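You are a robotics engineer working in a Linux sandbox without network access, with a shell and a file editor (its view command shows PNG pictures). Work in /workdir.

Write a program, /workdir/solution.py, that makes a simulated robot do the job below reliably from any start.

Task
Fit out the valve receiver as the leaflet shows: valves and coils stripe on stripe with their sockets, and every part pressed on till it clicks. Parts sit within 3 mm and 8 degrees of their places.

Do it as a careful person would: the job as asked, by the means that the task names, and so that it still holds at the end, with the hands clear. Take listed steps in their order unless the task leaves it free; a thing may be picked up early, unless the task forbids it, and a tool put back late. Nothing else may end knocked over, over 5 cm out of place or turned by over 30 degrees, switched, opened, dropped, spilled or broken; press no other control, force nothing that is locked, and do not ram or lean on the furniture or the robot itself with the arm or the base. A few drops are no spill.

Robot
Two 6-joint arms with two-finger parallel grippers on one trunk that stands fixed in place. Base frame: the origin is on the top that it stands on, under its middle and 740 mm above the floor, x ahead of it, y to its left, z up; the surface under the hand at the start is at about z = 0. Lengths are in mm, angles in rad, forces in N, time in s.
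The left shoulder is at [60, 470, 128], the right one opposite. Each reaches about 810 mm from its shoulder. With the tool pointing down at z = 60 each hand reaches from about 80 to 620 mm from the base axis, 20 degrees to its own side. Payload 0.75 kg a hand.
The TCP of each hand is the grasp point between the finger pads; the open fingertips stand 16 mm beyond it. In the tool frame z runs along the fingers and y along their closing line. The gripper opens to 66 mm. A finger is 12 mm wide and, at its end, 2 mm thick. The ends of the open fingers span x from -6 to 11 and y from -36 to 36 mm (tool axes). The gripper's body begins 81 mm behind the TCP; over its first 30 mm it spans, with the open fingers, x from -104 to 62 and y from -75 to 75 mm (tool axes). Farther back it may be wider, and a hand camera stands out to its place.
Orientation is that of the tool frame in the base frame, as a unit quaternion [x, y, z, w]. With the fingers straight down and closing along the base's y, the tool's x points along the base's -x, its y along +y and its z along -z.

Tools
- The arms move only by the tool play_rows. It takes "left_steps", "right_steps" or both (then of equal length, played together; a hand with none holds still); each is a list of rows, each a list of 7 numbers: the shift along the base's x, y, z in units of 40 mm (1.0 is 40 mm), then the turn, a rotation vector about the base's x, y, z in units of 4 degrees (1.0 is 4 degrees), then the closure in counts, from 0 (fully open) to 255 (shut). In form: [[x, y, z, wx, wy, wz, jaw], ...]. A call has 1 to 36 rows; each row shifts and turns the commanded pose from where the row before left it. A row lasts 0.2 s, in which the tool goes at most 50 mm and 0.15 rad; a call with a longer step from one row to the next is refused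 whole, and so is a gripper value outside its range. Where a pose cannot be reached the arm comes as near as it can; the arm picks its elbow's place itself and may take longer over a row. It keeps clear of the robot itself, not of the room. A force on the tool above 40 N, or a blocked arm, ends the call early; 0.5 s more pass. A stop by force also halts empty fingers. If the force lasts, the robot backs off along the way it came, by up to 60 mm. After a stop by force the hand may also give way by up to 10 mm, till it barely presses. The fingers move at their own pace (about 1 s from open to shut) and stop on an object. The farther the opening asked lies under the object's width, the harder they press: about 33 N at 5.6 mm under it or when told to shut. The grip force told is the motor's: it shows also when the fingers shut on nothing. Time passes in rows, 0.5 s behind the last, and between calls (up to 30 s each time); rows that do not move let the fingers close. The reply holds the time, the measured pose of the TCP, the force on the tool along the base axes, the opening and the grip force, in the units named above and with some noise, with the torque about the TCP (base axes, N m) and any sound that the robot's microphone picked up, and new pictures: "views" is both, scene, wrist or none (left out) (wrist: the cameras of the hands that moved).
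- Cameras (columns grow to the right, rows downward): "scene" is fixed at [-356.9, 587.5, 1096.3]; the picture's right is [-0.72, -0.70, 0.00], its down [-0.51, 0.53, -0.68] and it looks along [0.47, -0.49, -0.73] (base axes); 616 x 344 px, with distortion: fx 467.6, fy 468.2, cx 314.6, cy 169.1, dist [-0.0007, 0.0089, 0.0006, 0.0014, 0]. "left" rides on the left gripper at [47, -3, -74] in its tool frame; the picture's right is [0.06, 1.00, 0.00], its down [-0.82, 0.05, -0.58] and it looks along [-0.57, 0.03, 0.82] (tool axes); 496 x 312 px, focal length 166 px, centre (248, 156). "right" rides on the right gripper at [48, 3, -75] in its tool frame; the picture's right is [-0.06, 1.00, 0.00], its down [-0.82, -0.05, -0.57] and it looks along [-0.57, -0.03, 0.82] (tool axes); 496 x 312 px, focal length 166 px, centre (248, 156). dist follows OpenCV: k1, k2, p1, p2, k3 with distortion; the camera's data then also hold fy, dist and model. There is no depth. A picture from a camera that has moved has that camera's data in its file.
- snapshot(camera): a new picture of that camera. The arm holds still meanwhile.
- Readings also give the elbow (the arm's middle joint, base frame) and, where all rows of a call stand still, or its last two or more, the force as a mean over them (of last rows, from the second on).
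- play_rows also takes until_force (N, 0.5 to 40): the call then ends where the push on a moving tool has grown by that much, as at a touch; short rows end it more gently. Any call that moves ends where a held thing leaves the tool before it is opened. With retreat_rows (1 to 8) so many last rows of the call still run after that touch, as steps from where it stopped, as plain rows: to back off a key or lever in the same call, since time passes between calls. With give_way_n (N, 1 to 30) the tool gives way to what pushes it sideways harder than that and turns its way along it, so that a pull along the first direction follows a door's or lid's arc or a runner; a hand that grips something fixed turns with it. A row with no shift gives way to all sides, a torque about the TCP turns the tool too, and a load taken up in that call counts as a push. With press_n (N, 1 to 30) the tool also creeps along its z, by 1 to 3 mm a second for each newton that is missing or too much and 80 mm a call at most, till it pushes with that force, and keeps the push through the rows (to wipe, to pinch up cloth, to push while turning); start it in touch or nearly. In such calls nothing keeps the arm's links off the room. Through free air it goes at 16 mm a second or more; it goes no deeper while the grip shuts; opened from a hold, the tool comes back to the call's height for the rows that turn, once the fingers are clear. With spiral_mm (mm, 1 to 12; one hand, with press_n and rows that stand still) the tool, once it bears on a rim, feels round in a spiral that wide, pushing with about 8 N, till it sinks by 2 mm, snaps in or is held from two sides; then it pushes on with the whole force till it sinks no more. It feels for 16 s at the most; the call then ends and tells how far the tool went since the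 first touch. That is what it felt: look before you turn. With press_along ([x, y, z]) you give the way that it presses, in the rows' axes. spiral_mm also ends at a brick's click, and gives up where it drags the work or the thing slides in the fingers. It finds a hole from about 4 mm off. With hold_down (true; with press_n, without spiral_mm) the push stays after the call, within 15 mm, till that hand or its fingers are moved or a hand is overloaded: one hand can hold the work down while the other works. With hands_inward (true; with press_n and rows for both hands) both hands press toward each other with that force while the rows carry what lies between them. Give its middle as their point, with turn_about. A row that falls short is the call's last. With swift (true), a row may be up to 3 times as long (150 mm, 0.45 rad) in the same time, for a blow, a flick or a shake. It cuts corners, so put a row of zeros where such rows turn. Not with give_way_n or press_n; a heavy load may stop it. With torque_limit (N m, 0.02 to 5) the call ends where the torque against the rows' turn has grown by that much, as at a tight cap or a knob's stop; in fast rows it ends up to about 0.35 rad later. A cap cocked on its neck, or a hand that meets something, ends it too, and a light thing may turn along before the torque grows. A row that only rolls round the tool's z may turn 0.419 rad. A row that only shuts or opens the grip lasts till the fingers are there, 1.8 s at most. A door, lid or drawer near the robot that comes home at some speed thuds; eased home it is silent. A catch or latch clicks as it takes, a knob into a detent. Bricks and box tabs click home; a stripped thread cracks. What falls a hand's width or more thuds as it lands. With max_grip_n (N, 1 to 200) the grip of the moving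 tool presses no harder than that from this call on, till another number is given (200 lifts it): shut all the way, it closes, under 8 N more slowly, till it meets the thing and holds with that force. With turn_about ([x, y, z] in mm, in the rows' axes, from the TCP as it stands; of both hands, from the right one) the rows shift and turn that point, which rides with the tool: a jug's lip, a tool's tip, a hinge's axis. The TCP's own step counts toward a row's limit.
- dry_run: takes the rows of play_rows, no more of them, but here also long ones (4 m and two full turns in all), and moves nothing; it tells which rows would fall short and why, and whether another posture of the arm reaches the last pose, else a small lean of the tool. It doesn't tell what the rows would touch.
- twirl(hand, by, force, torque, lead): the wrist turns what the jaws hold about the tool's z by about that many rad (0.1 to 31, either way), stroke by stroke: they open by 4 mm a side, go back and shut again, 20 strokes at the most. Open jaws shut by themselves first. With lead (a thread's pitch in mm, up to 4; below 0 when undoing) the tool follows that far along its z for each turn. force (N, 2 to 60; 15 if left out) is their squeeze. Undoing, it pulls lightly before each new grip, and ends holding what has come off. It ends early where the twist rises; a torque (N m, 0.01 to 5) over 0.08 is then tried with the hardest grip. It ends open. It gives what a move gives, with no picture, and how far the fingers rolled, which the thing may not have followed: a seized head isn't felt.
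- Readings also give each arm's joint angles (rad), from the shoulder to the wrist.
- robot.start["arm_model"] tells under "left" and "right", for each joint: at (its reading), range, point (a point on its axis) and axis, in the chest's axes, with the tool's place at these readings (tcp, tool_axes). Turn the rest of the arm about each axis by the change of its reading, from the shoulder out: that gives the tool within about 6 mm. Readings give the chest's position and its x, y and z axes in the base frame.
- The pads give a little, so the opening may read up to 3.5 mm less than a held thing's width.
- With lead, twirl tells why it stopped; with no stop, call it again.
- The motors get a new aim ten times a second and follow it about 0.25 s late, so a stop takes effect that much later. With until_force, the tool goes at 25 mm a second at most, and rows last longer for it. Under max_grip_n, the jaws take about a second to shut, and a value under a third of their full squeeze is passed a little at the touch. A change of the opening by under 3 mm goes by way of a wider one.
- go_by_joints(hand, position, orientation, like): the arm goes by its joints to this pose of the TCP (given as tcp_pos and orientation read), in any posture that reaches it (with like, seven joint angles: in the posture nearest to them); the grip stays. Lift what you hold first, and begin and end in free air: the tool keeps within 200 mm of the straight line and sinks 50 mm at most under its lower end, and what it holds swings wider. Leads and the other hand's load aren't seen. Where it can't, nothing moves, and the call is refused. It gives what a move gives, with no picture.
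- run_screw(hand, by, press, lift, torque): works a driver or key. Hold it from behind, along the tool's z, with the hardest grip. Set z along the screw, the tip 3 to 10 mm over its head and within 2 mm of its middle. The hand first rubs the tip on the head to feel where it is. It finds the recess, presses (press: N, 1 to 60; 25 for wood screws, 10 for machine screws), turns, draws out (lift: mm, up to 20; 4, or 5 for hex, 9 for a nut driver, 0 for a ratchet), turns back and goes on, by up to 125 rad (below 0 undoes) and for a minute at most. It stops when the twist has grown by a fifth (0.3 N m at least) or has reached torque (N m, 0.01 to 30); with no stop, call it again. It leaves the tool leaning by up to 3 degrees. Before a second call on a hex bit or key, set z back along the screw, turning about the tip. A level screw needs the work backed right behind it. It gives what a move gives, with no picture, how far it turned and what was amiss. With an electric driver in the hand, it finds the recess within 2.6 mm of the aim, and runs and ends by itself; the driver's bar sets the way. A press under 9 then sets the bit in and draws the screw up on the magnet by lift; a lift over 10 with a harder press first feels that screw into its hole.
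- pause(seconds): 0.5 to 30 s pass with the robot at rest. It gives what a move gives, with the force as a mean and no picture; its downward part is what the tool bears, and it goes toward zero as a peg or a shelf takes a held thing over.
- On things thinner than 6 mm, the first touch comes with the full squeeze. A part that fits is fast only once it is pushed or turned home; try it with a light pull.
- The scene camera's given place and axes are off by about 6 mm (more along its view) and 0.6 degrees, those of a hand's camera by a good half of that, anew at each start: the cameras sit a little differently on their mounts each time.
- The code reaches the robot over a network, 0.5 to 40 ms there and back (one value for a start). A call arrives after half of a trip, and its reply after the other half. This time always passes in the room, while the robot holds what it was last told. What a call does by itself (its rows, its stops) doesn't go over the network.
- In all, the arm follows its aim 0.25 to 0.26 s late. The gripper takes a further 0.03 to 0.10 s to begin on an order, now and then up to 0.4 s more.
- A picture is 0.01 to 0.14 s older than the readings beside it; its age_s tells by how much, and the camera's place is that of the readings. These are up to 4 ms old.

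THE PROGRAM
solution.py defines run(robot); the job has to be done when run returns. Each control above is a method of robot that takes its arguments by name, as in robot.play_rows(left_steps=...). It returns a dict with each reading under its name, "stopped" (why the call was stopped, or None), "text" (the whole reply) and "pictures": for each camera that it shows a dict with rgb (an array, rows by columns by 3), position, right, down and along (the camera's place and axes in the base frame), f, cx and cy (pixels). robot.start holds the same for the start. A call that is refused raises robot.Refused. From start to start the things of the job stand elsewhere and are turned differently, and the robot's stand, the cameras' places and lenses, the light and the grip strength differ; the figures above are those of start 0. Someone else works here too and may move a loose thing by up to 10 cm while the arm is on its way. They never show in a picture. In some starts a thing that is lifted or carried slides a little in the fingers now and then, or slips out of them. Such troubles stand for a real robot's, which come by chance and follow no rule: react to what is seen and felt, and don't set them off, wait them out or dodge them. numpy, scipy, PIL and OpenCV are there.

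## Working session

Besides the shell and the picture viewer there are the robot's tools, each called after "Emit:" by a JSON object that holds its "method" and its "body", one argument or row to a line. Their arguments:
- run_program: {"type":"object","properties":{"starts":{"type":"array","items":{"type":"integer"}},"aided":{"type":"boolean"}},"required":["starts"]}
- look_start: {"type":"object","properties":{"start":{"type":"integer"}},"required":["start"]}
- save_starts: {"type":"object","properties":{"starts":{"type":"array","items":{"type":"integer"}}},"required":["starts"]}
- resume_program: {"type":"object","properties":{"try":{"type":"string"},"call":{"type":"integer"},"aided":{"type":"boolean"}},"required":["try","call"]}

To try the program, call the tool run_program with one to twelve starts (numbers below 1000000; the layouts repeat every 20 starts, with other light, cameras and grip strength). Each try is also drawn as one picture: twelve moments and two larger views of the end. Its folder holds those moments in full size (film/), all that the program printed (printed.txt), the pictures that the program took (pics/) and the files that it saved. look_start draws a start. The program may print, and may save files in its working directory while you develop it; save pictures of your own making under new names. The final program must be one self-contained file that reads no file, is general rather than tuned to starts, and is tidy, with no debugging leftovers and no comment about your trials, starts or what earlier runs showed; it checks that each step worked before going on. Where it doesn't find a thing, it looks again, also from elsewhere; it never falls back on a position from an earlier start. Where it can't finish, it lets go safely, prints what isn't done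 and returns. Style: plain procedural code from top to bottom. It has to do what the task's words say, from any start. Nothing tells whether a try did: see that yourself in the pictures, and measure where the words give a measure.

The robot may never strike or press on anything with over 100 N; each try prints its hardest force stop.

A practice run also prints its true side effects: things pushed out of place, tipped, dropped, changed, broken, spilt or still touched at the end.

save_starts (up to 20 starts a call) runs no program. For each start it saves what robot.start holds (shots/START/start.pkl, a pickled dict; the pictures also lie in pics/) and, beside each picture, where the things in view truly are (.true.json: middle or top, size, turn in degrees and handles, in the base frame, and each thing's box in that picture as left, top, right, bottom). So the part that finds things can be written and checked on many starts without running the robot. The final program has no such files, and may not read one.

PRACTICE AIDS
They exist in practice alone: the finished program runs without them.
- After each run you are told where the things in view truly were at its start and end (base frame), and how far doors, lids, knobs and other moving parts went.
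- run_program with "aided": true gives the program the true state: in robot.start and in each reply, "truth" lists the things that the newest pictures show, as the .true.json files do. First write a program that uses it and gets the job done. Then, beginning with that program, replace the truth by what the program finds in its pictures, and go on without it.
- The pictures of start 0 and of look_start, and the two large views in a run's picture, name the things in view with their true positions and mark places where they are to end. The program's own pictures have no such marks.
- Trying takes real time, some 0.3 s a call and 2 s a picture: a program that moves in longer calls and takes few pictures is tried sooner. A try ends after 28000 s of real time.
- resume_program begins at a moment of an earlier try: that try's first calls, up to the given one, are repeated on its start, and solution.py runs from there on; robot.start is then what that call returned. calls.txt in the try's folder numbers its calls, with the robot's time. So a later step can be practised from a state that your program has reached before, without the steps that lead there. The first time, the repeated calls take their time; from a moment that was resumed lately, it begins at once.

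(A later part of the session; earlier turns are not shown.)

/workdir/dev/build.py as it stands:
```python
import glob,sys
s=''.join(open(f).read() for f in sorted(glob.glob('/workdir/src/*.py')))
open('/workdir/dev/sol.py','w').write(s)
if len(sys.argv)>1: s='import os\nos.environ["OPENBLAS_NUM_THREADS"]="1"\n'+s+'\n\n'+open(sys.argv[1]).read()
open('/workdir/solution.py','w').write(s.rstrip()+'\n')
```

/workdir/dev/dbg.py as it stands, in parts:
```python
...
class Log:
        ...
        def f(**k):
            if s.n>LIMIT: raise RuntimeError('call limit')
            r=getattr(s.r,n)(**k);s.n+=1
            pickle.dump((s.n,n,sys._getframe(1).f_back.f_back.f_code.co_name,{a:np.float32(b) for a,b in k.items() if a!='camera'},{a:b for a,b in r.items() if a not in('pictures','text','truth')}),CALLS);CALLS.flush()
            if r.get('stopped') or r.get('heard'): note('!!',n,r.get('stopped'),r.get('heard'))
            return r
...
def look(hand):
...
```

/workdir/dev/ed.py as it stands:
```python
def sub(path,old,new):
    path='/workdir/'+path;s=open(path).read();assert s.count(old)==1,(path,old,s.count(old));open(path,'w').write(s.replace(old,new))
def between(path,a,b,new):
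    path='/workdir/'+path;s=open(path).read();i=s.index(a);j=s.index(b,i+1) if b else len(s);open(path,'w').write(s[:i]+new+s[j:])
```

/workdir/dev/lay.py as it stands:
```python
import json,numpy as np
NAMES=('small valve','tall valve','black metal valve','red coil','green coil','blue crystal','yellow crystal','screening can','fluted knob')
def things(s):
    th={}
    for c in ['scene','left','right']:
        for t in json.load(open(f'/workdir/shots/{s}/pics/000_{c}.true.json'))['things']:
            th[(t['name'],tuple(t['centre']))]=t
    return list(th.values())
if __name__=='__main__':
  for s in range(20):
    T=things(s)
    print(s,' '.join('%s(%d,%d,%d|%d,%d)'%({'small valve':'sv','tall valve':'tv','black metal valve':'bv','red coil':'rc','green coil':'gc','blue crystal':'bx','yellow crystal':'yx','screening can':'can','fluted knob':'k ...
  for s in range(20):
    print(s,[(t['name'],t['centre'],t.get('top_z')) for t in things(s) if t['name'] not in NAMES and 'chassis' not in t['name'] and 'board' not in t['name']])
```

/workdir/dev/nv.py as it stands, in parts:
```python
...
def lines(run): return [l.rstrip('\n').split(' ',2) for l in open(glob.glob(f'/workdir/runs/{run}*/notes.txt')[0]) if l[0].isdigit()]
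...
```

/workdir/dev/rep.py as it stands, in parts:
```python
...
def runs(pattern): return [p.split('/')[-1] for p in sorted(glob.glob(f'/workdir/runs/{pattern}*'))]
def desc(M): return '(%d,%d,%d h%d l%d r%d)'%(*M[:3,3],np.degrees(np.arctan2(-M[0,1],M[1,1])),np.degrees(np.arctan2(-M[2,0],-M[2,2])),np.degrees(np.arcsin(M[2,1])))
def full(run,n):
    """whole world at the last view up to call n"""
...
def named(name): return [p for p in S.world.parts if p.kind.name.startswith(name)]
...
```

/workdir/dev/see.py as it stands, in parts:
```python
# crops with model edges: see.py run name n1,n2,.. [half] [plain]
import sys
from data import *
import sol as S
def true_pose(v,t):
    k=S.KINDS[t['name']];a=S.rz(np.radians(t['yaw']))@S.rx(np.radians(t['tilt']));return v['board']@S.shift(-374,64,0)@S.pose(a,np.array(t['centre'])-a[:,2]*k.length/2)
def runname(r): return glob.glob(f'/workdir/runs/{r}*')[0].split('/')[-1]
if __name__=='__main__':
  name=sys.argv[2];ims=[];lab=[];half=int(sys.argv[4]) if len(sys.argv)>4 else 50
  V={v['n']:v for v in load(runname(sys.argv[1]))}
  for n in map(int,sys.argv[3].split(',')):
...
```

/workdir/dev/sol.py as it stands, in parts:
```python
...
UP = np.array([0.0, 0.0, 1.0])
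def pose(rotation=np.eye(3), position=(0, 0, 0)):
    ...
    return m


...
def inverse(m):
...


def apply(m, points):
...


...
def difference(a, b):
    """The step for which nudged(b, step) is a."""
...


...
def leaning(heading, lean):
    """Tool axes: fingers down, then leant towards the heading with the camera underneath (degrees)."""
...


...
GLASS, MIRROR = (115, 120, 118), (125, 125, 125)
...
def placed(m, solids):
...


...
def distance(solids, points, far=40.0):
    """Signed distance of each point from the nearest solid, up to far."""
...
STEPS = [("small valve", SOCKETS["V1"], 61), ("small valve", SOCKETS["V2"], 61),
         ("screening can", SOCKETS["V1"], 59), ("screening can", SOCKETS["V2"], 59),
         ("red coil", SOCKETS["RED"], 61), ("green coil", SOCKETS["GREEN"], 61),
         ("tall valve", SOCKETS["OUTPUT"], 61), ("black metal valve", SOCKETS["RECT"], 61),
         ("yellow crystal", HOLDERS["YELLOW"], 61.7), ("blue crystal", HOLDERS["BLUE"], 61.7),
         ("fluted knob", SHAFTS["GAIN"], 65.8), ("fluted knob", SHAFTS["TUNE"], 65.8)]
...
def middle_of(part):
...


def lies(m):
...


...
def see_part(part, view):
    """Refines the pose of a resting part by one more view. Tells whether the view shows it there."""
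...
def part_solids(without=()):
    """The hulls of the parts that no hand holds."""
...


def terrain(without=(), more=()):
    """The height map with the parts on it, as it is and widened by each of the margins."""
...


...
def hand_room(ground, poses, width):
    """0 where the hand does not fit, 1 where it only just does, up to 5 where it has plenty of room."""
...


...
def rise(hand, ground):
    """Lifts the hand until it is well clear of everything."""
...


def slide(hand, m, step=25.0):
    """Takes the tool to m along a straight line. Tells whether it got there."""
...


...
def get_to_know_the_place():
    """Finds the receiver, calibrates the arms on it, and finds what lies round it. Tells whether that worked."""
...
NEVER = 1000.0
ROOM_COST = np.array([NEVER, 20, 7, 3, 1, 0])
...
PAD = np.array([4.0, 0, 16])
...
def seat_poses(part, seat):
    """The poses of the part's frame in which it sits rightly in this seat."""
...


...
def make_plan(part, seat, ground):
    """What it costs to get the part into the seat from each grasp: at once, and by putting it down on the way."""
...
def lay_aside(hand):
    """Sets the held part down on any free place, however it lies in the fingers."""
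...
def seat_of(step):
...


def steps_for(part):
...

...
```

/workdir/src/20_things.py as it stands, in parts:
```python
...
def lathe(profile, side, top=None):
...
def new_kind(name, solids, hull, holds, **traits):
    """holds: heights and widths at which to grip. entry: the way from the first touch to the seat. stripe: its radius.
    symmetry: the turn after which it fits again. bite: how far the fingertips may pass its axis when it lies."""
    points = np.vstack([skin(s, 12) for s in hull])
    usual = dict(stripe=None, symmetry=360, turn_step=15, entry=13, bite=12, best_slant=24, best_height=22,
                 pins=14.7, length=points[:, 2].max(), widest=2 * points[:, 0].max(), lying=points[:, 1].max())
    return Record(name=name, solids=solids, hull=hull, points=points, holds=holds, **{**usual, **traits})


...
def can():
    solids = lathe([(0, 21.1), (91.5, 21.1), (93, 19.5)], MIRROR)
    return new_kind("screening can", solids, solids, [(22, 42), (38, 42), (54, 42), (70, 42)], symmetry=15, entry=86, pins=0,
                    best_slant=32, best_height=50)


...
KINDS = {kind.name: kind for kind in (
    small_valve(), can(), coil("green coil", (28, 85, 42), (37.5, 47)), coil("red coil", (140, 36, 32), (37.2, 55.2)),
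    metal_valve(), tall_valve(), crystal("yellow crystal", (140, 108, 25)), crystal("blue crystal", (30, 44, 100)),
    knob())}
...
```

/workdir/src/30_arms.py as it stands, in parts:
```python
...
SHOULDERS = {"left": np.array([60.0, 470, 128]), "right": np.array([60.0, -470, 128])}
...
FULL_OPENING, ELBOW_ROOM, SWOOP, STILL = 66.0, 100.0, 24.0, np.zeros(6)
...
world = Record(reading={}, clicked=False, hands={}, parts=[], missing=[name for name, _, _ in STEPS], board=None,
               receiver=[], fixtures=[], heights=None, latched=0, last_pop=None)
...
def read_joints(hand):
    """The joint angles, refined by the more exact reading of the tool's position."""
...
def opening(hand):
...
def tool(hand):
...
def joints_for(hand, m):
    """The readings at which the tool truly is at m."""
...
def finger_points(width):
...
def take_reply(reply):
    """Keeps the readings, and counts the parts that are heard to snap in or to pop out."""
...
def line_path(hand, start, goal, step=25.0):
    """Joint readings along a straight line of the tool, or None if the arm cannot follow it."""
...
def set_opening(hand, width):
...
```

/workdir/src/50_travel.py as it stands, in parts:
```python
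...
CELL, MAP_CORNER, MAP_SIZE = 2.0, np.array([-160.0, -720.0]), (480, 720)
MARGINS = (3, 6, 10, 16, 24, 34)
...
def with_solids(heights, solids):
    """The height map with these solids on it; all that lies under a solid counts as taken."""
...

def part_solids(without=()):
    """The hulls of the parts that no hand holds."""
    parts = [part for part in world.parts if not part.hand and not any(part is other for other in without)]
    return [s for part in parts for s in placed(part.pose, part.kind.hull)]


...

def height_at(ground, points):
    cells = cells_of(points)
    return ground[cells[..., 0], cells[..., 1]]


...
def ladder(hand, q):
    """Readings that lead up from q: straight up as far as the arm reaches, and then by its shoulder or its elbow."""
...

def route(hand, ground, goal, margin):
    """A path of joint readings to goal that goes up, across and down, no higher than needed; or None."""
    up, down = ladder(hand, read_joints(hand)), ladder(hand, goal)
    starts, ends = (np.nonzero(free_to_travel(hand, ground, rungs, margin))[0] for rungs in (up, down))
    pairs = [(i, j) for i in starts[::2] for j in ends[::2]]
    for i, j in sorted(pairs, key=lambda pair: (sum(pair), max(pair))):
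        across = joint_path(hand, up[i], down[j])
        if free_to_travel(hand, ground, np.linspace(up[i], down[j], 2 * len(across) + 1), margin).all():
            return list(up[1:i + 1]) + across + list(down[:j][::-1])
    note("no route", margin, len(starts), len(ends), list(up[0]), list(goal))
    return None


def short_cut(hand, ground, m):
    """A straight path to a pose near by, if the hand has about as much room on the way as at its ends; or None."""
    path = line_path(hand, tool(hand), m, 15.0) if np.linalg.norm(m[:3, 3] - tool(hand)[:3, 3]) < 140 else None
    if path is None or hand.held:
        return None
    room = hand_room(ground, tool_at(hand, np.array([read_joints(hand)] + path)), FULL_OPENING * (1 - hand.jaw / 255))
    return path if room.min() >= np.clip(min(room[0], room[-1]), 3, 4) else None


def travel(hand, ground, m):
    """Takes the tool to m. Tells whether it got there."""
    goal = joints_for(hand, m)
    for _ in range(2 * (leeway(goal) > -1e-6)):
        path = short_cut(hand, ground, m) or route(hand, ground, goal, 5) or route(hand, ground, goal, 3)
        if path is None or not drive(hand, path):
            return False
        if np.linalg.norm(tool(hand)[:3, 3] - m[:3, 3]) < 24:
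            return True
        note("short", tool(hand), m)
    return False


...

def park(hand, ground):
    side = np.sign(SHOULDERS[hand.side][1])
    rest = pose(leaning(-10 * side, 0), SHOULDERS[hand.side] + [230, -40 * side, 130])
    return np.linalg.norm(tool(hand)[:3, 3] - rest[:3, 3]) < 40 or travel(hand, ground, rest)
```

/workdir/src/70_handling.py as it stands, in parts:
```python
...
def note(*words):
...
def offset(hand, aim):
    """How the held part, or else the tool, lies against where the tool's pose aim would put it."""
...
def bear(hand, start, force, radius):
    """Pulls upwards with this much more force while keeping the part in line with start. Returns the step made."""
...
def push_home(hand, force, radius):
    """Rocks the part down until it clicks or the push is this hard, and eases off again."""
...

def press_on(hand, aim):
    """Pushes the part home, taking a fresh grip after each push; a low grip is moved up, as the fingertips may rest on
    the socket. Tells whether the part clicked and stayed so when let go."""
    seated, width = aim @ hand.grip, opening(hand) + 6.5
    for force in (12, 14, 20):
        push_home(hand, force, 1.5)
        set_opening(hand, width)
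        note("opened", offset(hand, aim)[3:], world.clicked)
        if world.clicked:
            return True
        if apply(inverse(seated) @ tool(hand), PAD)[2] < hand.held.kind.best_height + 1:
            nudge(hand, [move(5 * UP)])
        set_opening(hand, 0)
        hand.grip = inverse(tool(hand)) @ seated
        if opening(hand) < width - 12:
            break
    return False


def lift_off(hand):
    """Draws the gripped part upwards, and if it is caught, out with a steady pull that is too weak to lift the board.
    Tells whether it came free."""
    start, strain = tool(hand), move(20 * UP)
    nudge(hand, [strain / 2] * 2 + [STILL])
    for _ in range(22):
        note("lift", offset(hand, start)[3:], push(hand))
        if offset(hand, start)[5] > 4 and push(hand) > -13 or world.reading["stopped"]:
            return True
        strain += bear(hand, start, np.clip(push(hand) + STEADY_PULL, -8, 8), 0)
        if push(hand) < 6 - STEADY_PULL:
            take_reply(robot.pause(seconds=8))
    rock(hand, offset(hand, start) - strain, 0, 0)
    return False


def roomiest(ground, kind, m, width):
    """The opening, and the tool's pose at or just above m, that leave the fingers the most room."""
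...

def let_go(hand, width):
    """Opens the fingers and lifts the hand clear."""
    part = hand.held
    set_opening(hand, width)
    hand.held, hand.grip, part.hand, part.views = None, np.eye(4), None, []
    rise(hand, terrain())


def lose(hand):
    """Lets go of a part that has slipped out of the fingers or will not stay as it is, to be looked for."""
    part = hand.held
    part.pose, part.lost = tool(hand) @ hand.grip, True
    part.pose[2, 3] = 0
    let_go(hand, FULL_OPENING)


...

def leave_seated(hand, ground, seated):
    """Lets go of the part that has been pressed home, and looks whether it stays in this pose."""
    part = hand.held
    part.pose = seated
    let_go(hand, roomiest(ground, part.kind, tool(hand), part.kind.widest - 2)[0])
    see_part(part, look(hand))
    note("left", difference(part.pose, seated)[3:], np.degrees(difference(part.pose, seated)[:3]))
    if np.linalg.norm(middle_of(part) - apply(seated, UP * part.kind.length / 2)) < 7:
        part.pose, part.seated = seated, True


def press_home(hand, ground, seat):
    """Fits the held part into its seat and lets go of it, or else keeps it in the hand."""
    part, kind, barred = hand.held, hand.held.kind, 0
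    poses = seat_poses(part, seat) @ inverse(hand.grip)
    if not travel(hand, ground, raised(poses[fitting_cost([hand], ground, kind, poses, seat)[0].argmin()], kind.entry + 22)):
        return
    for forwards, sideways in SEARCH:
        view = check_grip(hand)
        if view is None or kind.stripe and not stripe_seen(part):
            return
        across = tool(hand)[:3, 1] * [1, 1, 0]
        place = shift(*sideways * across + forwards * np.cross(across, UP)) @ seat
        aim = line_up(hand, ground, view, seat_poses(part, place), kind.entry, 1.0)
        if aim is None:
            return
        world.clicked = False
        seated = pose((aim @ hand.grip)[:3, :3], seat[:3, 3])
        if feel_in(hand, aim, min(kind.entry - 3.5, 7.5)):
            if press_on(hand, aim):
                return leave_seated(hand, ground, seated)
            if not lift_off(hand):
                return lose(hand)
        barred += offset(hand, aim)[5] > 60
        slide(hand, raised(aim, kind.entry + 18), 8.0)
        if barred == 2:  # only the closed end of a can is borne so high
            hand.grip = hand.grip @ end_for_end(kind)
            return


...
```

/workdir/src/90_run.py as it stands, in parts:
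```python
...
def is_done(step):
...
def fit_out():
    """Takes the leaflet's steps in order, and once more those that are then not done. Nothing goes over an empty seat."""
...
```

```bash
cd /workdir; cat > /tmp/e.py <<'E'
import sys;sys.path.insert(0,'/workdir/dev')
from ed import *
H='src/70_handling.py'
between(H,'def leave_seated(','def press_home(','''def way_out(hand):
    """The opening, and the tool's pose a little up and back, by which the fingers leave a part with the most room."""
    ground, m, options = terrain(), tool(hand), []
    for back in (0, 12, 24, 36):
        step = back * np.cross(UP, m[:3, 1]) + 20 * UP
        path = pose(position=np.vstack([np.linspace(0, step, 9), np.linspace(step, step + 72 * UP, 13)])) @ m
        for width in np.minimum(opening(hand) + np.array([0, 4, 8, 13, 19, 26]), FULL_OPENING):
            cost = np.minimum(ROOM_COST[hand_room(ground, path, width)], 60).mean() + 0.03 * back
            options.append((cost + NEVER * (line_path(hand, m, path[8]) is None), width, path[8]))
    return min(options, key=lambda option: option[0])[1:]


def leave_seated(hand, seated):
    """Lets go of the part that has been pressed home, and looks whether it stays in this pose."""
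    part = hand.held
    part.pose, part.hand = seated, None
    width, away = way_out(hand)
    note("way out", width, difference(away, tool(hand))[3:])
    let_go(hand, width, away)
    see_part(part, look(hand))
    note("left", difference(part.pose, seated)[3:], np.degrees(difference(part.pose, seated)[:3]))
    if np.linalg.norm(middle_of(part) - apply(seated, UP * part.kind.length / 2)) < 7:
        part.pose, part.seated = seated, True


''')
sub(H,'return leave_seated(hand, ground, seated)','return leave_seated(hand, seated)')
between(H,'def let_go(','def lose(','''def let_go(hand, width, away=None):
    """Opens the fingers and lifts the hand clear, by way of the pose away if one is given."""
    part = hand.held
    set_opening(hand, width)
    hand.held, hand.grip, part.hand, part.views = None, np.eye(4), None, []
    if away is not None:
        slide(hand, away, 8.0)
    rise(hand, terrain())


''')
between(H,'def press_on(','def lift_off(','''def shift_up(hand, height):
    """Moves the opened fingers this far up along the part."""
    start = tool(hand)
    for _ in range(5):
        if offset(hand, start)[5] < height:
            bear(hand, start, 3, 0)


def press_on(hand, aim):
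    """Pushes the part home, taking a fresh grip after each push; a low grip is moved up, as the fingertips may rest on
    the socket. Tells whether the part clicked and stayed so when let go."""
    seated, width = aim @ hand.grip, opening(hand) + 6.5
    for force in (12, 15, 20):
        push_home(hand, force, 1.5)
        set_opening(hand, width)
        note("opened", offset(hand, aim)[3:], world.clicked)
        if world.clicked:
            return True
        if apply(inverse(seated) @ tool(hand), PAD)[2] < hand.held.kind.best_height + 1:
            shift_up(hand, 3)
            note("shifted", offset(hand, aim)[3:])
        set_opening(hand, 0)
        hand.grip = inverse(tool(hand)) @ seated
        if opening(hand) < width - 12:
            break
    return False


''')
E
python3 /tmp/e.py; python3 dev/build.py dev/dbg.py; cd dev; cat > t_out.py <<'E'
# way_out on logged releases
from rep import *
from nv import lines
import re
for run in sum([runs(p) for p in sys.argv[1:]],[]):
    L=lines(run);out=[]
    opened=[int(n) for n,t,s in L if s.startswith('opened') and s.endswith('True')]
    for n in opened:
        w=full(run,n);hand=[h for h in w.hands.values() if h.held][0];p=hand.held
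        m=S.tool(hand);q=m@hand.grip
        seats=[S.seat_of(k) for k in S.steps_for(p)];seat=min(seats,key=lambda s:np.linalg.norm(s[:3,3]-q[:3,3]))
        p.pose=S.pose(q[:3,:3],seat[:3,3]);old=S.roomiest(S.terrain(),p.kind,m,p.kind.widest-2)[0];p.hand=None
        width,away=S.way_out(hand);step=S.difference(away,m)[3:]
        def clear(width,step):
            path=S.pose(position=np.vstack([np.linspace(0,step,12),np.linspace(step,step+90*S.UP,30)]))@m
            pts=S.apply(path,S.finger_points(width)).reshape(-1,3)
            return S.distance(S.part_solids([p]),pts).min(),S.distance(S.placed(p.pose,p.kind.hull),pts).min()
        out.append('%s %s w%.0f(%.0f,%.0f)>w%.0f b%.0f(%.0f,%.0f)'%(p.kind.name[:5],desc(m).split(' ',1)[1].rsplit(' ',1)[0],old,*clear(old,20*S.UP),width,np.hypot(*step[:2]),*clear(width,step)))
    print(run);print('  '+'\n  '.join(' | '.join(out[i:i+3]) for i in range(0,len(out),3)))
E
python3 t_out.py 025_start67 025_start68 023_start69 024_start61 | cut -c1-200 | head -30
```

```text
025_start67
  small h-15 l22 w60(40,15)>w61 b12(40,15) | small h-33 l42 w60(40,15)>w59 b0(40,15) | scree h-44 l30 w66(17,10)>w66 b12(17,10)
  scree h-15 l61 w66(19,12)>w66 b36(19,11) | red c h0 l53 w49(4,7)>w55 b36(2,12) | green h15 l22 w63(25,14)>w62 b0(25,14)
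  tall  h0 l22 w60(15,5)>w66 b36(13,8) | black h15 l25 w49(12,9)>w57 b24(9,12) | yello h0 l81 w50(36,14)>w51 b0(36,14)
  blue  h0 l82 w36(20,8)>w52 b0(13,15) | flute h-58 l21 w60(30,15)>w55 b0(30,12) | flute h-29 l54 w46(12,8)>w55 b12(8,12)
025_start68
  small h30 l32 w60(40,15)>w61 b0(40,15) | small h0 l11 w46(40,7)>w58 b0(40,13) | scree h-45 l30 w66(19,12)>w66 b0(19,12)
  scree h45 l33 w66(17,11)>w64 b0(16,10) | red c h-2 l33 w49(1,8)>w39 b36(4,4) | green h15 l21 w63(27,11)>w63 b24(29,13)
  tall  h0 l20 w60(15,6)>w66 b36(13,9) | black h31 l20 w49(16,7)>w54 b24(16,10) | yello h0 l82 w50(34,15)>w45 b0(34,12)
  blue  h0 l74 w50(14,14)>w45 b0(17,11) | flute h-59 l22 w60(29,15)>w60 b0(29,15) | flute h-29 l49 w46(13,8)>w54 b0(9,12)
023_start69
  small h-1 l21 w60(40,14)>w55 b0(40,12) | small h0 l11 w46(40,7)>w58 b0(40,13) | scree h-45 l33 w66(16,9)>w66 b0(16,9)
  scree h43 l32 w66(19,12)>w66 b0(19,12) | red c h45 l23 w63(1,13)>w63 b0(1,13) | green h-17 l22 w63(20,15)>w63 b0(20,15)
  tall  h14 l22 w66(13,10)>w66 b0(13,10) | black h29 l21 w43(16,4)>w62 b12(14,13) | yello h0 l82 w50(34,14)>w40 b0(35,9)
  blue  h0 l62 w50(13,15)>w44 b0(16,12) | flute h-61 l21 w60(31,15)>w61 b0(31,15) | flute h-1 l21 w60(25,15)>w59 b0(25,15)
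024_start61
  small h29 l33 w60(40,14)>w62 b0(40,15) | small h0 l12 w60(40,14)>w57 b0(40,12) | scree h-44 l25 w66(18,11)>w66 b0(18,11)
  scree h44 l33 w66(17,10)>w62 b24(16,8) | red c h0 l33 w43(6,4)>w48 b36(4,8) | green h13 l23 w63(25,15)>w61 b0(25,14)
  tall  h0 l53 w66(8,10)>w64 b36(11,14) | black h29 l20 w49(17,7)>w54 b12(17,10) | yello h-1 l52 w50(32,14)>w44 b0(32,11)
  blue  h0 l74 w36(19,7)>w46 b0(15,12) | flute h-60 l19 w60(31,14)>w62 b0(31,15) | flute h14 l20 w60(30,15)>w60 b0(30,15)
```

```bash
cd /workdir; cat > /tmp/e.py <<'E'
import sys;sys.path.insert(0,'/workdir/dev')
from ed import *
H='src/70_handling.py'
between(H,'def way_out(','def leave_seated(','''def way_out(hand):
    """The opening, and the tool's pose a little up and back, by which the fingers leave the held part with the least
    risk of brushing it or, worse, a neighbour."""
    ground, m, options = terrain(), tool(hand), []
    own, others = placed(hand.held.pose, hand.held.kind.hull), part_solids()
    for back in (0, 12, 24, 36):
        step = back * np.cross(UP, m[:3, 1]) + 20 * UP
        path = pose(position=np.vstack([np.linspace(0, step, 9), np.linspace(step, step + 72 * UP, 13)])) @ m
        for width in np.minimum(opening(hand) + np.array([0, 4, 8, 13, 19, 26]), FULL_OPENING):
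            points = apply(path, finger_points(width)).reshape(-1, 3)
            own_gap, gap = (distance(solids, points).reshape(len(path), -1).min(1) for solids in (own, others))
            risk = 20 * np.exp(-own_gap / 2.5) + 80 * np.exp(-gap / 4) + 20 * (hand_room(ground, path, width) < 2)
            options.append((risk.mean() + 0.02 * back + NEVER * (line_path(hand, m, path[8]) is None), width, path[8]))
    return min(options, key=lambda option: option[0])[1:]


''')
sub(H,'''    part.pose, part.hand = seated, None
    width, away''','''    part.pose = seated
    width, away''')
E
python3 /tmp/e.py; python3 dev/build.py dev/dbg.py; cd dev; sed -i 's/;p.hand=None//' t_out.py; python3 t_out.py 025_start67 025_start68 023_start69 024_start61 | cut -c1-200 | head -30; python3 t_out.py 022 023 024 025 | grep -o "red c[^|]*"
```

```text
025_start67
  small h-15 l22 w60(40,15)>w61 b0(40,15) | small h-33 l42 w60(40,15)>w59 b0(40,15) | scree h-44 l30 w66(17,10)>w66 b0(17,10)
  scree h-15 l61 w66(19,12)>w66 b0(19,12) | red c h0 l53 w49(4,7)>w40 b36(8,4) | green h15 l22 w63(25,14)>w62 b0(25,14)
  tall  h0 l22 w60(15,5)>w66 b0(13,8) | black h15 l25 w49(12,9)>w50 b24(12,9) | yello h0 l81 w50(36,14)>w51 b0(36,14)
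  blue  h0 l82 w36(20,8)>w39 b0(19,9) | flute h-58 l21 w60(30,15)>w62 b0(30,16) | flute h-29 l54 w46(12,8)>w44 b24(13,7)
025_start68
  small h30 l32 w60(40,15)>w61 b0(40,15) | small h0 l11 w46(40,7)>w58 b0(40,13) | scree h-45 l30 w66(19,12)>w66 b0(19,12)
  scree h45 l33 w66(17,11)>w66 b0(17,11) | red c h-2 l33 w49(1,8)>w35 b36(6,2) | green h15 l21 w63(27,11)>w63 b0(27,11)
  tall  h0 l20 w60(15,6)>w61 b0(15,7) | black h31 l20 w49(16,7)>w54 b12(16,10) | yello h0 l82 w50(34,15)>w52 b0(34,16)
  blue  h0 l74 w50(14,14)>w45 b0(17,11) | flute h-59 l22 w60(29,15)>w60 b0(29,15) | flute h-29 l49 w46(13,8)>w42 b12(15,6)
023_start69
  small h-1 l21 w60(40,14)>w62 b0(40,15) | small h0 l11 w46(40,7)>w58 b0(40,13) | scree h-45 l33 w66(16,9)>w66 b0(16,9)
  scree h43 l32 w66(19,12)>w66 b0(19,12) | red c h45 l23 w63(1,13)>w45 b0(1,4) | green h-17 l22 w63(20,15)>w63 b12(20,15)
  tall  h14 l22 w66(13,10)>w63 b12(14,8) | black h29 l21 w43(16,4)>w62 b12(14,13) | yello h0 l82 w50(34,14)>w52 b0(34,15)
  blue  h0 l62 w50(13,15)>w38 b0(18,9) | flute h-61 l21 w60(31,15)>w61 b0(31,15) | flute h-1 l21 w60(25,15)>w59 b0(25,15)
024_start61
  small h29 l33 w60(40,14)>w62 b0(40,15) | small h0 l12 w60(40,14)>w57 b0(40,12) | scree h-44 l25 w66(18,11)>w66 b0(18,11)
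  scree h44 l33 w66(17,10)>w66 b0(17,10) | red c h0 l33 w43(6,4)>w39 b36(8,3) | green h13 l23 w63(25,15)>w61 b0(25,14)
  tall  h0 l53 w66(8,10)>w57 b36(13,11) | black h29 l20 w49(17,7)>w54 b12(17,10) | yello h-1 l52 w50(32,14)>w51 b0(32,15)
  blue  h0 l74 w36(19,7)>w40 b0(18,9) | flute h-60 l19 w60(31,14)>w62 b0(31,15) | flute h14 l20 w60(30,15)>w60 b0(30,15)Traceback (most recent call last):
  File "/workdir/dev/t_out.py", line 9, in <module>
    w=full(run,n);hand=[h for h in w.hands.values() if h.held][0];p=hand.held
  File "/workdir/dev/rep.py", line 25, in full
    w.heights=np.load(f'/workdir/runs/{run}/heights.npy').astype(np.float32);w.hands={}
              ~~~~~~~^^^^^^^^^^^^^^^^^^^^^^^^^^^^^^^^^^^^
    fid = stack.enter_context(open(os.fspath(file), "rb"))
                              ~~~~^^^^^^^^^^^^^^^^^^^^^^^
FileNotFoundError: [Errno 2] No such file or directory: '/workdir/runs/022_start51/heights.npy'
```

```bash
cd /workdir; cat > /tmp/e.py <<'E'
import sys;sys.path.insert(0,'/workdir/dev')
from ed import *
between('src/50_travel.py','def part_solids(','def height_at(','''def resting_parts(without=()):
    return [part for part in world.parts if not part.hand and not any(part is other for other in without)]


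def part_solids():
    return [s for part in resting_parts() for s in placed(part.pose, part.kind.hull)]


def terrain(without=(), more=()):
    """The height map with the parts on it, as it is and widened by each of the margins."""
    solids = [s for part in resting_parts(without)
              for s in placed(part.pose, part.kind.hull + part.kind.berth * part.seated)]
    layers = [with_solids(world.heights, solids + list(more))]
    for growth in np.diff(np.round(np.r_[0, MARGINS] / CELL - 0.1)).astype(int):
        layers.append(cv2.dilate(layers[-1], cv2.getStructuringElement(cv2.MORPH_ELLIPSE, (2 * growth + 1,) * 2)))
    return np.dstack(layers)


''')
sub('src/20_things.py','''    symmetry: the turn after which it fits again. bite: how far the fingertips may pass its axis when it lies."""''','''    symmetry: the turn after which it fits again. bite: how far the fingertips may pass its axis when it lies.
    berth: the room to leave round it once it is seated, if a brush unseats it."""''')
sub('src/20_things.py','''pins=14.7, length''','''berth=[], pins=14.7, length''')
sub('src/20_things.py','''                    best_slant=32, best_height=50)''','''                    best_slant=32, best_height=50, berth=lathe([(0, 24), (99, 24)], MIRROR))''')
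E
python3 /tmp/e.py; grep -n "part_solids(" src/*.py; python3 dev/build.py dev/dbg.py; cd dev; sed -i 's/S.part_solids(\[p\])/S.part_solids()/' t_out.py; cat > t_red.py <<'E'
from rep import *
from nv import lines
run='025_start67';n=[int(n) for n,t,s in lines(run) if s.startswith('STEP 4')][0]
w=full(run,n);p=named('red')[0];seat=S.seat_of(4);can=S.KINDS['screening can'];B=can.berth
for berth in ([],B):
    can.berth=berth;p.stripe=0.
    plan=S.make_plan(p,seat,S.terrain([p]));g=plan.grasps;c=(plan.fitting+g.cost).min(0)
    print('berth',bool(berth),(c<15).sum(),(c<30).sum(),(c<999).sum());out=[]
    for k in np.argsort(c,axis=None)[:45]:
        h,j=np.unravel_index(k,c.shape);m=S.seat_poses(p,seat)[0]@g.poses[h,j]
        others=[s for q in w.parts if q.seated for s in S.placed(q.pose,q.kind.hull)]
        out.append('%s z%d c%.0f d%.0f'%(' '.join(desc(m).split(' ')[1:3]),g.height[j],c[h,j],S.distance(others,S.apply(m,S.finger_points(38))).min()))
    print('\n'.join(' | '.join(out[i:i+7]) for i in range(0,len(out),7)))
E
python3 t_red.py | cut -c1-200
```

```text
src/40_cameras.py:221:    view.quality, camera, information = max((fit_camera(view, start, doubt, part_solids() + TABLE, mask)
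src/40_cameras.py:224:        fit = fit_camera(view, expected, doubt + sensitivity @ BOARD_SLIDE @ sensitivity.T, part_solids() + TABLE, mask)
src/50_travel.py:26:def part_solids():
src/70_handling.py:270:    own, others = placed(hand.held.pose, hand.held.kind.hull), part_solids()
berth False 43 78 78
h0 l52 z24 c7 d9 | h0 l52 z37 c8 d9 | h0 l62 z37 c8 d12 | h0 l32 z52 c9 d7 | h0 l42 z52 c9 d7 | h0 l32 z66 c9 d11 | h0 l42 z37 c9 d4
h0 l22 z52 c10 d7 | h0 l68 z37 c10 d12 | h0 l52 z52 c10 d9 | h15 l22 z52 c10 d8 | h0 l62 z52 c10 d12 | h15 l22 z66 c10 d11 | h0 l52 z66 c11 d11
h0 l68 z52 c11 d12 | h0 l42 z66 c11 d11 | h0 l74 z52 c12 d13 | h0 l62 z66 c12 d12 | h0 l22 z66 c12 d11 | h15 l32 z66 c12 d13 | h-44 l22 z66 c12 d6
h0 l42 z24 c12 d4 | h-14 l32 z66 c12 d7 | h15 l52 z52 c12 d12 | h0 l68 z66 c13 d12 | h0 l32 z37 c13 d2 | h-14 l42 z66 c13 d6 | h15 l42 z66 c13 d14
h0 l22 z37 c13 d4 | h0 l74 z66 c13 d13 | h45 l22 z66 c13 d19 | h45 l32 z66 c13 d12 | h-14 l42 z37 c14 d-1 | h15 l42 z37 c14 d9 | h-14 l52 z66 c14 d4
h15 l52 z66 c14 d16 | h0 l82 z66 c14 d14 | h0 l62 z24 c14 d12 | h15 l32 z52 c14 d10 | h-14 l62 z24 c15 d1 | h15 l62 z24 c15 d8 | h-14 l32 z52 c15 d2
h-14 l74 z52 c15 d4 | h15 l74 z52 c15 d14 | h-14 l62 z66 c15 d5
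berth True 32 66 68
h0 l62 z37 c8 d12 | h0 l52 z24 c9 d9 | h0 l68 z37 c10 d12 | h15 l22 z52 c10 d8 | h0 l62 z52 c10 d12 | h15 l22 z66 c10 d11 | h0 l52 z37 c10 d9
h0 l68 z52 c11 d12 | h0 l74 z52 c12 d13 | h0 l62 z66 c12 d12 | h0 l22 z52 c12 d7 | h15 l32 z66 c12 d13 | h0 l52 z52 c12 d9 | h0 l32 z66 c12 d11
h0 l42 z24 c12 d4 | h15 l52 z52 c12 d12 | h0 l68 z66 c13 d12 | h0 l42 z66 c13 d11 | h-14 l42 z66 c13 d6 | h15 l42 z66 c13 d14 | h0 l74 z66 c13 d13
h45 l22 z66 c13 d19 | h0 l42 z37 c13 d4 | h45 l32 z66 c13 d12 | h15 l42 z37 c14 d9 | h0 l52 z66 c14 d11 | h15 l52 z66 c14 d16 | h0 l82 z66 c14 d14
h0 l62 z24 c14 d12 | h15 l32 z52 c14 d10 | h0 l32 z52 c15 d7 | h15 l62 z24 c15 d8 | h15 l74 z52 c15 d14 | h0 l22 z66 c15 d11 | h0 l42 z52 c15 d7
h15 l62 z66 c15 d16 | h15 l42 z52 c15 d13 | h15 l62 z37 c16 d10 | h15 l68 z66 c16 d15 | h-14 l32 z66 c16 d7 | h30 l22 z66 c16 d15 | h30 l32 z66 c17 d13
h15 l74 z66 c17 d15 | h15 l82 z66 c18 d14 | h15 l62 z52 c18 d12
```

```bash
cd /workdir; cat > /tmp/e.py <<'E'
import sys;sys.path.insert(0,'/workdir/dev')
from ed import *
T='src/50_travel.py'
sub(T,'''def route(hand, ground, goal, margin):
    """A path of joint readings to goal that goes up, across and down, no higher than needed; or None."""
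    up, down = ladder(hand, read_joints(hand)), ladder(hand, goal)''','''def route(hand, ground, start, goal, margin):
    """A path of joint readings from start to goal that goes up, across and down, no higher than needed; or None."""
    up, down = ladder(hand, start), ladder(hand, goal)''')
sub(T,'''def short_cut(''','''def parking_pose(hand):
    side = np.sign(SHOULDERS[hand.side][1])
    return pose(leaning(-10 * side, 0), SHOULDERS[hand.side] + [230, -40 * side, 130])


def detour(hand, ground, start, goal):
    """A path of joint readings from start to goal by way of the parking pose; or None."""
    parked = joints_for(hand, parking_pose(hand))
    there, onward = route(hand, ground, start, parked, 3), route(hand, ground, parked, goal, 3)
    return there and onward and there + onward


def short_cut(''')
sub(T,'''        path = short_cut(hand, ground, m) or route(hand, ground, goal, 5) or route(hand, ground, goal, 3)
''','''        start = read_joints(hand)
        path = (short_cut(hand, ground, m) or route(hand, ground, start, goal, 5) or route(hand, ground, start, goal, 3)
                or detour(hand, ground, start, goal))
''')
between(T,'def park(',None,'''def park(hand, ground):
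    rest = parking_pose(hand)
    return np.linalg.norm(tool(hand)[:3, 3] - rest[:3, 3]) < 40 or travel(hand, ground, rest)


''')
E
python3 /tmp/e.py; python3 dev/build.py dev/dbg.py; grep -n "route(" src/*.py | head; grep "no route 3" runs/02[3-5]*/notes.txt | cut -c1-170 | head -20
```

```text
src/50_travel.py:94:def route(hand, ground, start, goal, margin):
src/50_travel.py:115:    there, onward = route(hand, ground, start, parked, 3), route(hand, ground, parked, goal, 3)
src/50_travel.py:133:        path = (short_cut(hand, ground, m) or route(hand, ground, start, goal, 5) or route(hand, ground, start, goal, 3)
runs/023_start69/notes.txt:131 304 no route 3 13 13 [1.44 -0.05 2.19 -0.25 0.98 1.56] [1.89 0.07 2.20 -0.69 1.21 -0.89]
runs/024_start61/notes.txt:514 935 no route 3 13 13 [1.37 0.27 1.75 -1.07 1.15 1.75] [1.81 0.09 2.18 -0.79 1.15 -1.03]
runs/025_start60/notes.txt:208 452 no route 3 13 13 [-1.55 0.09 1.98 0.41 1.13 1.21] [-1.21 0.66 0.99 1.14 0.95 -1.44]
runs/025_start81/notes.txt:495 929 no route 3 13 13 [1.38 0.24 1.73 -1.06 1.20 1.71] [1.82 0.11 2.16 -0.76 1.17 -1.03]
```

```bash
cd /workdir/dev; cat > /tmp/t.py <<'E'
import sys;sys.path.insert(0,'/workdir/dev')
from rep import *
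S.note=lambda *a:None
for run,n,a,b,side in (('023_start69',131,[1.44,-0.05,2.19,-0.25,0.98,1.56],[1.89,0.07,2.20,-0.69,1.21,-0.89],'right'),('024_start61',514,[1.37,0.27,1.75,-1.07,1.15,1.75],[1.81,0.09,2.18,-0.79,1.15,-1.03],'right'),('025_start60',208,[-1.55,0.09,1.98,0.41,1.13,1.21],[-1.21,0.66,0.99,1.14,0.95,-1.44],'left'),('025_start81',495,[1.38,0.24,1.73,-1.06,1.20,1.71],[1.82,0.11,2.16,-0.76,1.17,-1.03],'right')):
    w=full(run,n);h=w.hands[side];g=S.terrain();a,b=np.array(a),np.array(b)
    d=S.detour(h,g,a,b);print(run,S.route(h,g,a,b,3) is None,d and len(d))
E
python3 /tmp/t.py
```

```text
023_start69 True 39
024_start61 True 42
025_start60 True 43
025_start81 True 41
```

```bash
cd /workdir; grep -h Traceback runs/02*/notes.txt | wc -l; grep '!!' runs/0{17,21,22,23,24,25}*/notes.txt | grep -v "None snap\|None pop" | cut -c1-170 | sed 's/notes.txt//' | head -50
```

```text
0
runs/017_start41/:652 1222 !! play_rows stopped in row 3 (right hand): the held thing left the tool; the commanded pose is now the measured one None
runs/017_start41/:701 1299 !! play_rows stopped in row 4 (right hand): the held thing left the tool; the commanded pose is now the measured one snap
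runs/017_start41/:752 1379 !! play_rows stopped in row 1 (right hand): the held thing left the tool; the commanded pose is now the measured one None
runs/017_start41/:805 1458 !! play_rows stopped in row 3 (right hand): the held thing left the tool; the commanded pose is now the measured one None
runs/017_start41/:858 1537 !! play_rows stopped in row 4 (right hand): the held thing left the tool; the commanded pose is now the measured one snap
runs/017_start42/:891 1628 !! play_rows stopped in row 1 (right hand): the held thing left the tool; the commanded pose is now the measured one None
runs/017_start43/:252 522 !! play_rows stopped in row 22 (right hand): the held thing left the tool; the commanded pose is now the measured one None
runs/017_start43/:277 570 !! play_rows stopped in row 3 (right hand): the force on the tool passed its limit at 40 N (the readings are from after the stop); the 
runs/017_start43/:282 577 !! play_rows stopped in row 5 (right hand): the force on the tool passed its limit at 40 N (the readings are from after the stop); the 
runs/017_start43/:284 578 !! play_rows stopped in row 5 (right hand): the force on the tool passed its limit at 40 N (the readings are from after the stop); the 
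runs/017_start43/:286 580 !! play_rows stopped in row 18 (right hand): the arm was blocked; the commanded pose is now the measured one None
runs/017_start43/:288 585 !! play_rows stopped in row 4 (right hand): the force on the tool passed its limit at 40 N (the readings are from after the stop); the 
runs/017_start43/:356 715 !! play_rows stopped in row 1 (right hand): the held thing left the tool; the commanded pose is now the measured one None
runs/017_start43/:607 1305 !! play_rows stopped in row 15 (right hand): the arm was blocked (upper arm on something outside); the commanded pose is now the measu
runs/017_start43/:1200 2388 !! play_rows stopped in row 18 (right hand): the held thing left the tool; the commanded pose is now the measured one thud
runs/017_start44/:304 554 !! play_rows stopped in row 3 (right hand): the held thing left the tool; the commanded pose is now the measured one None
runs/017_start44/:353 645 !! play_rows stopped in row 7 (right hand): the force on the tool passed its limit at 48 N (the readings are from after the stop); the 
runs/017_start44/:410 747 !! play_rows stopped in row 4 (right hand): the held thing left the tool; the commanded pose is now the measured one None
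runs/017_start44/:441 812 !! play_rows stopped in row 4 (left hand): the held thing left the tool; the commanded pose is now the measured one None
runs/017_start44/:911 1913 !! play_rows stopped in row 3 (right hand): the held thing left the tool; the commanded pose is now the measured one None
runs/017_start44/:956 1983 !! play_rows stopped in row 4 (right hand): the held thing left the tool; the commanded pose is now the measured one snap
runs/017_start44/:1005 2063 !! play_rows stopped in row 4 (right hand): the held thing left the tool; the commanded pose is now the measured one snap
runs/017_start44/:1057 2141 !! play_rows stopped in row 3 (right hand): the held thing left the tool; the commanded pose is now the measured one None
runs/017_start44/:1110 2224 !! play_rows stopped in row 4 (right hand): the held thing left the tool; the commanded pose is now the measured one None
runs/017_start44/:1163 2307 !! play_rows stopped in row 3 (right hand): the held thing left the tool; the commanded pose is now the measured one None
runs/017_start44/:1213 2390 !! play_rows stopped in row 2 (right hand): the held thing left the tool; the commanded pose is now the measured one None
runs/017_start44/:1266 2474 !! play_rows stopped in row 3 (right hand): the held thing left the tool; the commanded pose is now the measured one None
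runs/017_start44/:1324 2570 !! play_rows stopped in row 3 (right hand): the held thing left the tool; the commanded pose is now the measured one None
runs/017_start44/:1373 2646 !! play_rows stopped in row 4 (right hand): the held thing left the tool; the commanded pose is now the measured one snap
runs/017_start45/:439 792 !! play_rows stopped in row 1 (right hand): the held thing left the tool; the commanded pose is now the measured one None
runs/021_start48/:434 818 !! play_rows stopped in row 2 (right hand): the held thing left the tool; the commanded pose is now the measured one None
runs/021_start50/:338 639 !! play_rows stopped in row 10 (right hand): the held thing left the tool; the commanded pose is now the measured one thud, thud
runs/024_start61/:124 296 !! play_rows stopped in row 22 (right hand): the arm was blocked (upper arm on something outside); the commanded pose is now the measur
```

```bash
cd /workdir; python3 - <<'E'
import sys;sys.path.insert(0,'/workdir/dev')
from ed import *
between('src/90_run.py','def run(',None,'''def run(given_robot):
    global robot
    robot = given_robot
    take_reply(robot.start)
    try:
        if get_to_know_the_place():
            fit_out()
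    except robot.Refused as refusal:
        print("The robot refused a call:", refusal)
    for hand in world.hands.values():
        if hand.held:
            lay_aside(hand)
        park(hand, terrain())
    undone = [name for step, (name, _, _) in enumerate(STEPS) if not is_done(step)]
    print("Not fitted: " + ", ".join(undone) if undone else "Every part is pressed home.")
''')
E
python3 dev/build.py dev/dbg.py; cd dev; time python3 fake.py 2 2>&1 | tail -5; grep -c "way out" /tmp/fake/notes.txt
```

```text
Not fitted: yellow crystal
real 376 cpu 422 calls 823 views 251 seated 11
11
real	6m16.541s
user	7m0.036s
sys	0m2.247s
```

```bash
cd /workdir/dev; mkdir -p ../runs/999_fake; cp /tmp/fake/notes.txt ../runs/999_fake/; python3 nv.py 999 | cut -c1-200 | sed -n 1,60p
```

```text
 P49(1.14 1.10 1.07 1.07 1.06 1.04 1.00 0.98 0.96 0.93 0.98 -0.15) P54(-0.20) P59(-0.11) P64(-0.11) #early10
64 tall va 37l: . . o47sll shut-1^ g |75 ring18 g slllll down #0
86 small v 28l: . . o46sll shut-1^ g |98 lay27 g sll down
105 small v 13r: .
108 small v 13r: . . o60sll shut-1^ g |119 ring14 g slllll down
130 small v 3r: . . o62sll shut-1^ g |142 FIT3 g sllll!pO . left[-2.3 -2.3 0.4] #1
155 small v 29l: . . o62sll shut-1^ g |167 lay28 g sll down
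174 small v 11r: . . o60sll shut-1^ g |187 ring12 g slllll down
197 small v 2r: . . o62sll shut-1^ g |209 FIT2 g sllll!pO . left[-1.4 -0.7 0.1] #2
222 screeni 2l: . . o66sll shut-1^ g |234 FIT2 g sllllllll!pO . left[-2.7 3.4 -0.9] #3
251 screeni 9l: . . o66sll shut-1^ g |262 flat10 g sll down
269 screeni 1r: . . o66sll shut-1^ g |281 FIT2 g slllllllll!pO . left[-2.4 -3.1 -2.5] #4
299 red coi 28r: . . o65sll shut-1^ g |310 ring25 g slllll down
320 red coi 13r: . . o65sll shut-1^ g |332 FIT13 g sllll!pO . left[-2.3 -1.8 0.1] #5
345 green c 11r: . . o62sll shut-1^ g |356 ring11 g slllll down
366 green c 2r: . . o65sll shut-1^ g |378 FIT2 g sllll!pO . left[-1.2 -1.1 0.1] #6
391 tall va 6l: .
394 tall va 7l: . . o66sll shut-1^ g |405 FIT5 g sllll!pO . left[-1.5 0.9 0.1] #7
418 black m 4r: .
421 black m 4r: .
423 black m 4r: . . o65sll shut-1^ g |434 FIT3 g sllll!pO . left[-1.7 -1.8 0.1] #8 P483(-0.00) P488(-0.12) P493(-0.12) P498(-0.12) P533(-0.00) P538(-0.04) P543(-0.04) P548(-0.04) P583(-0.00) P588(-0.0
598 blue cr 4r: . . o38sll shut-1^ g |609 FIT3 g slll!pO .47 left[-0.8 -1.5 -0.2] #10
622 fluted  0l: . . o62sll shut-1^ g |634 FIT1 g sllll!pO . left[-1.1 2.0 -0.0] #11
647 fluted  1r: . . o62sll shut-1^ g |659 FIT1 g sllll!pO . left[-1.3 -1.3 0.1] #8 P708(-0.00) P713(-0.04) P718(-0.04) P723(-0.02) P758(0.10) P763(0.10) P768(0.10) P773(-0.02) P808(-0.00) P813(-0.05) 
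```

```bash
cd /workdir/dev; rm -rf ../runs/999_fake; python3 - <<'E'
import lay
print([ (t['name'],t['centre']) for t in lay.things(2) if 'crystal' in t['name']])
E
grep -c "def note" ../solution.py
```

```text
[('blue crystal', [247.0, -80.0, 14.0])]
2
```

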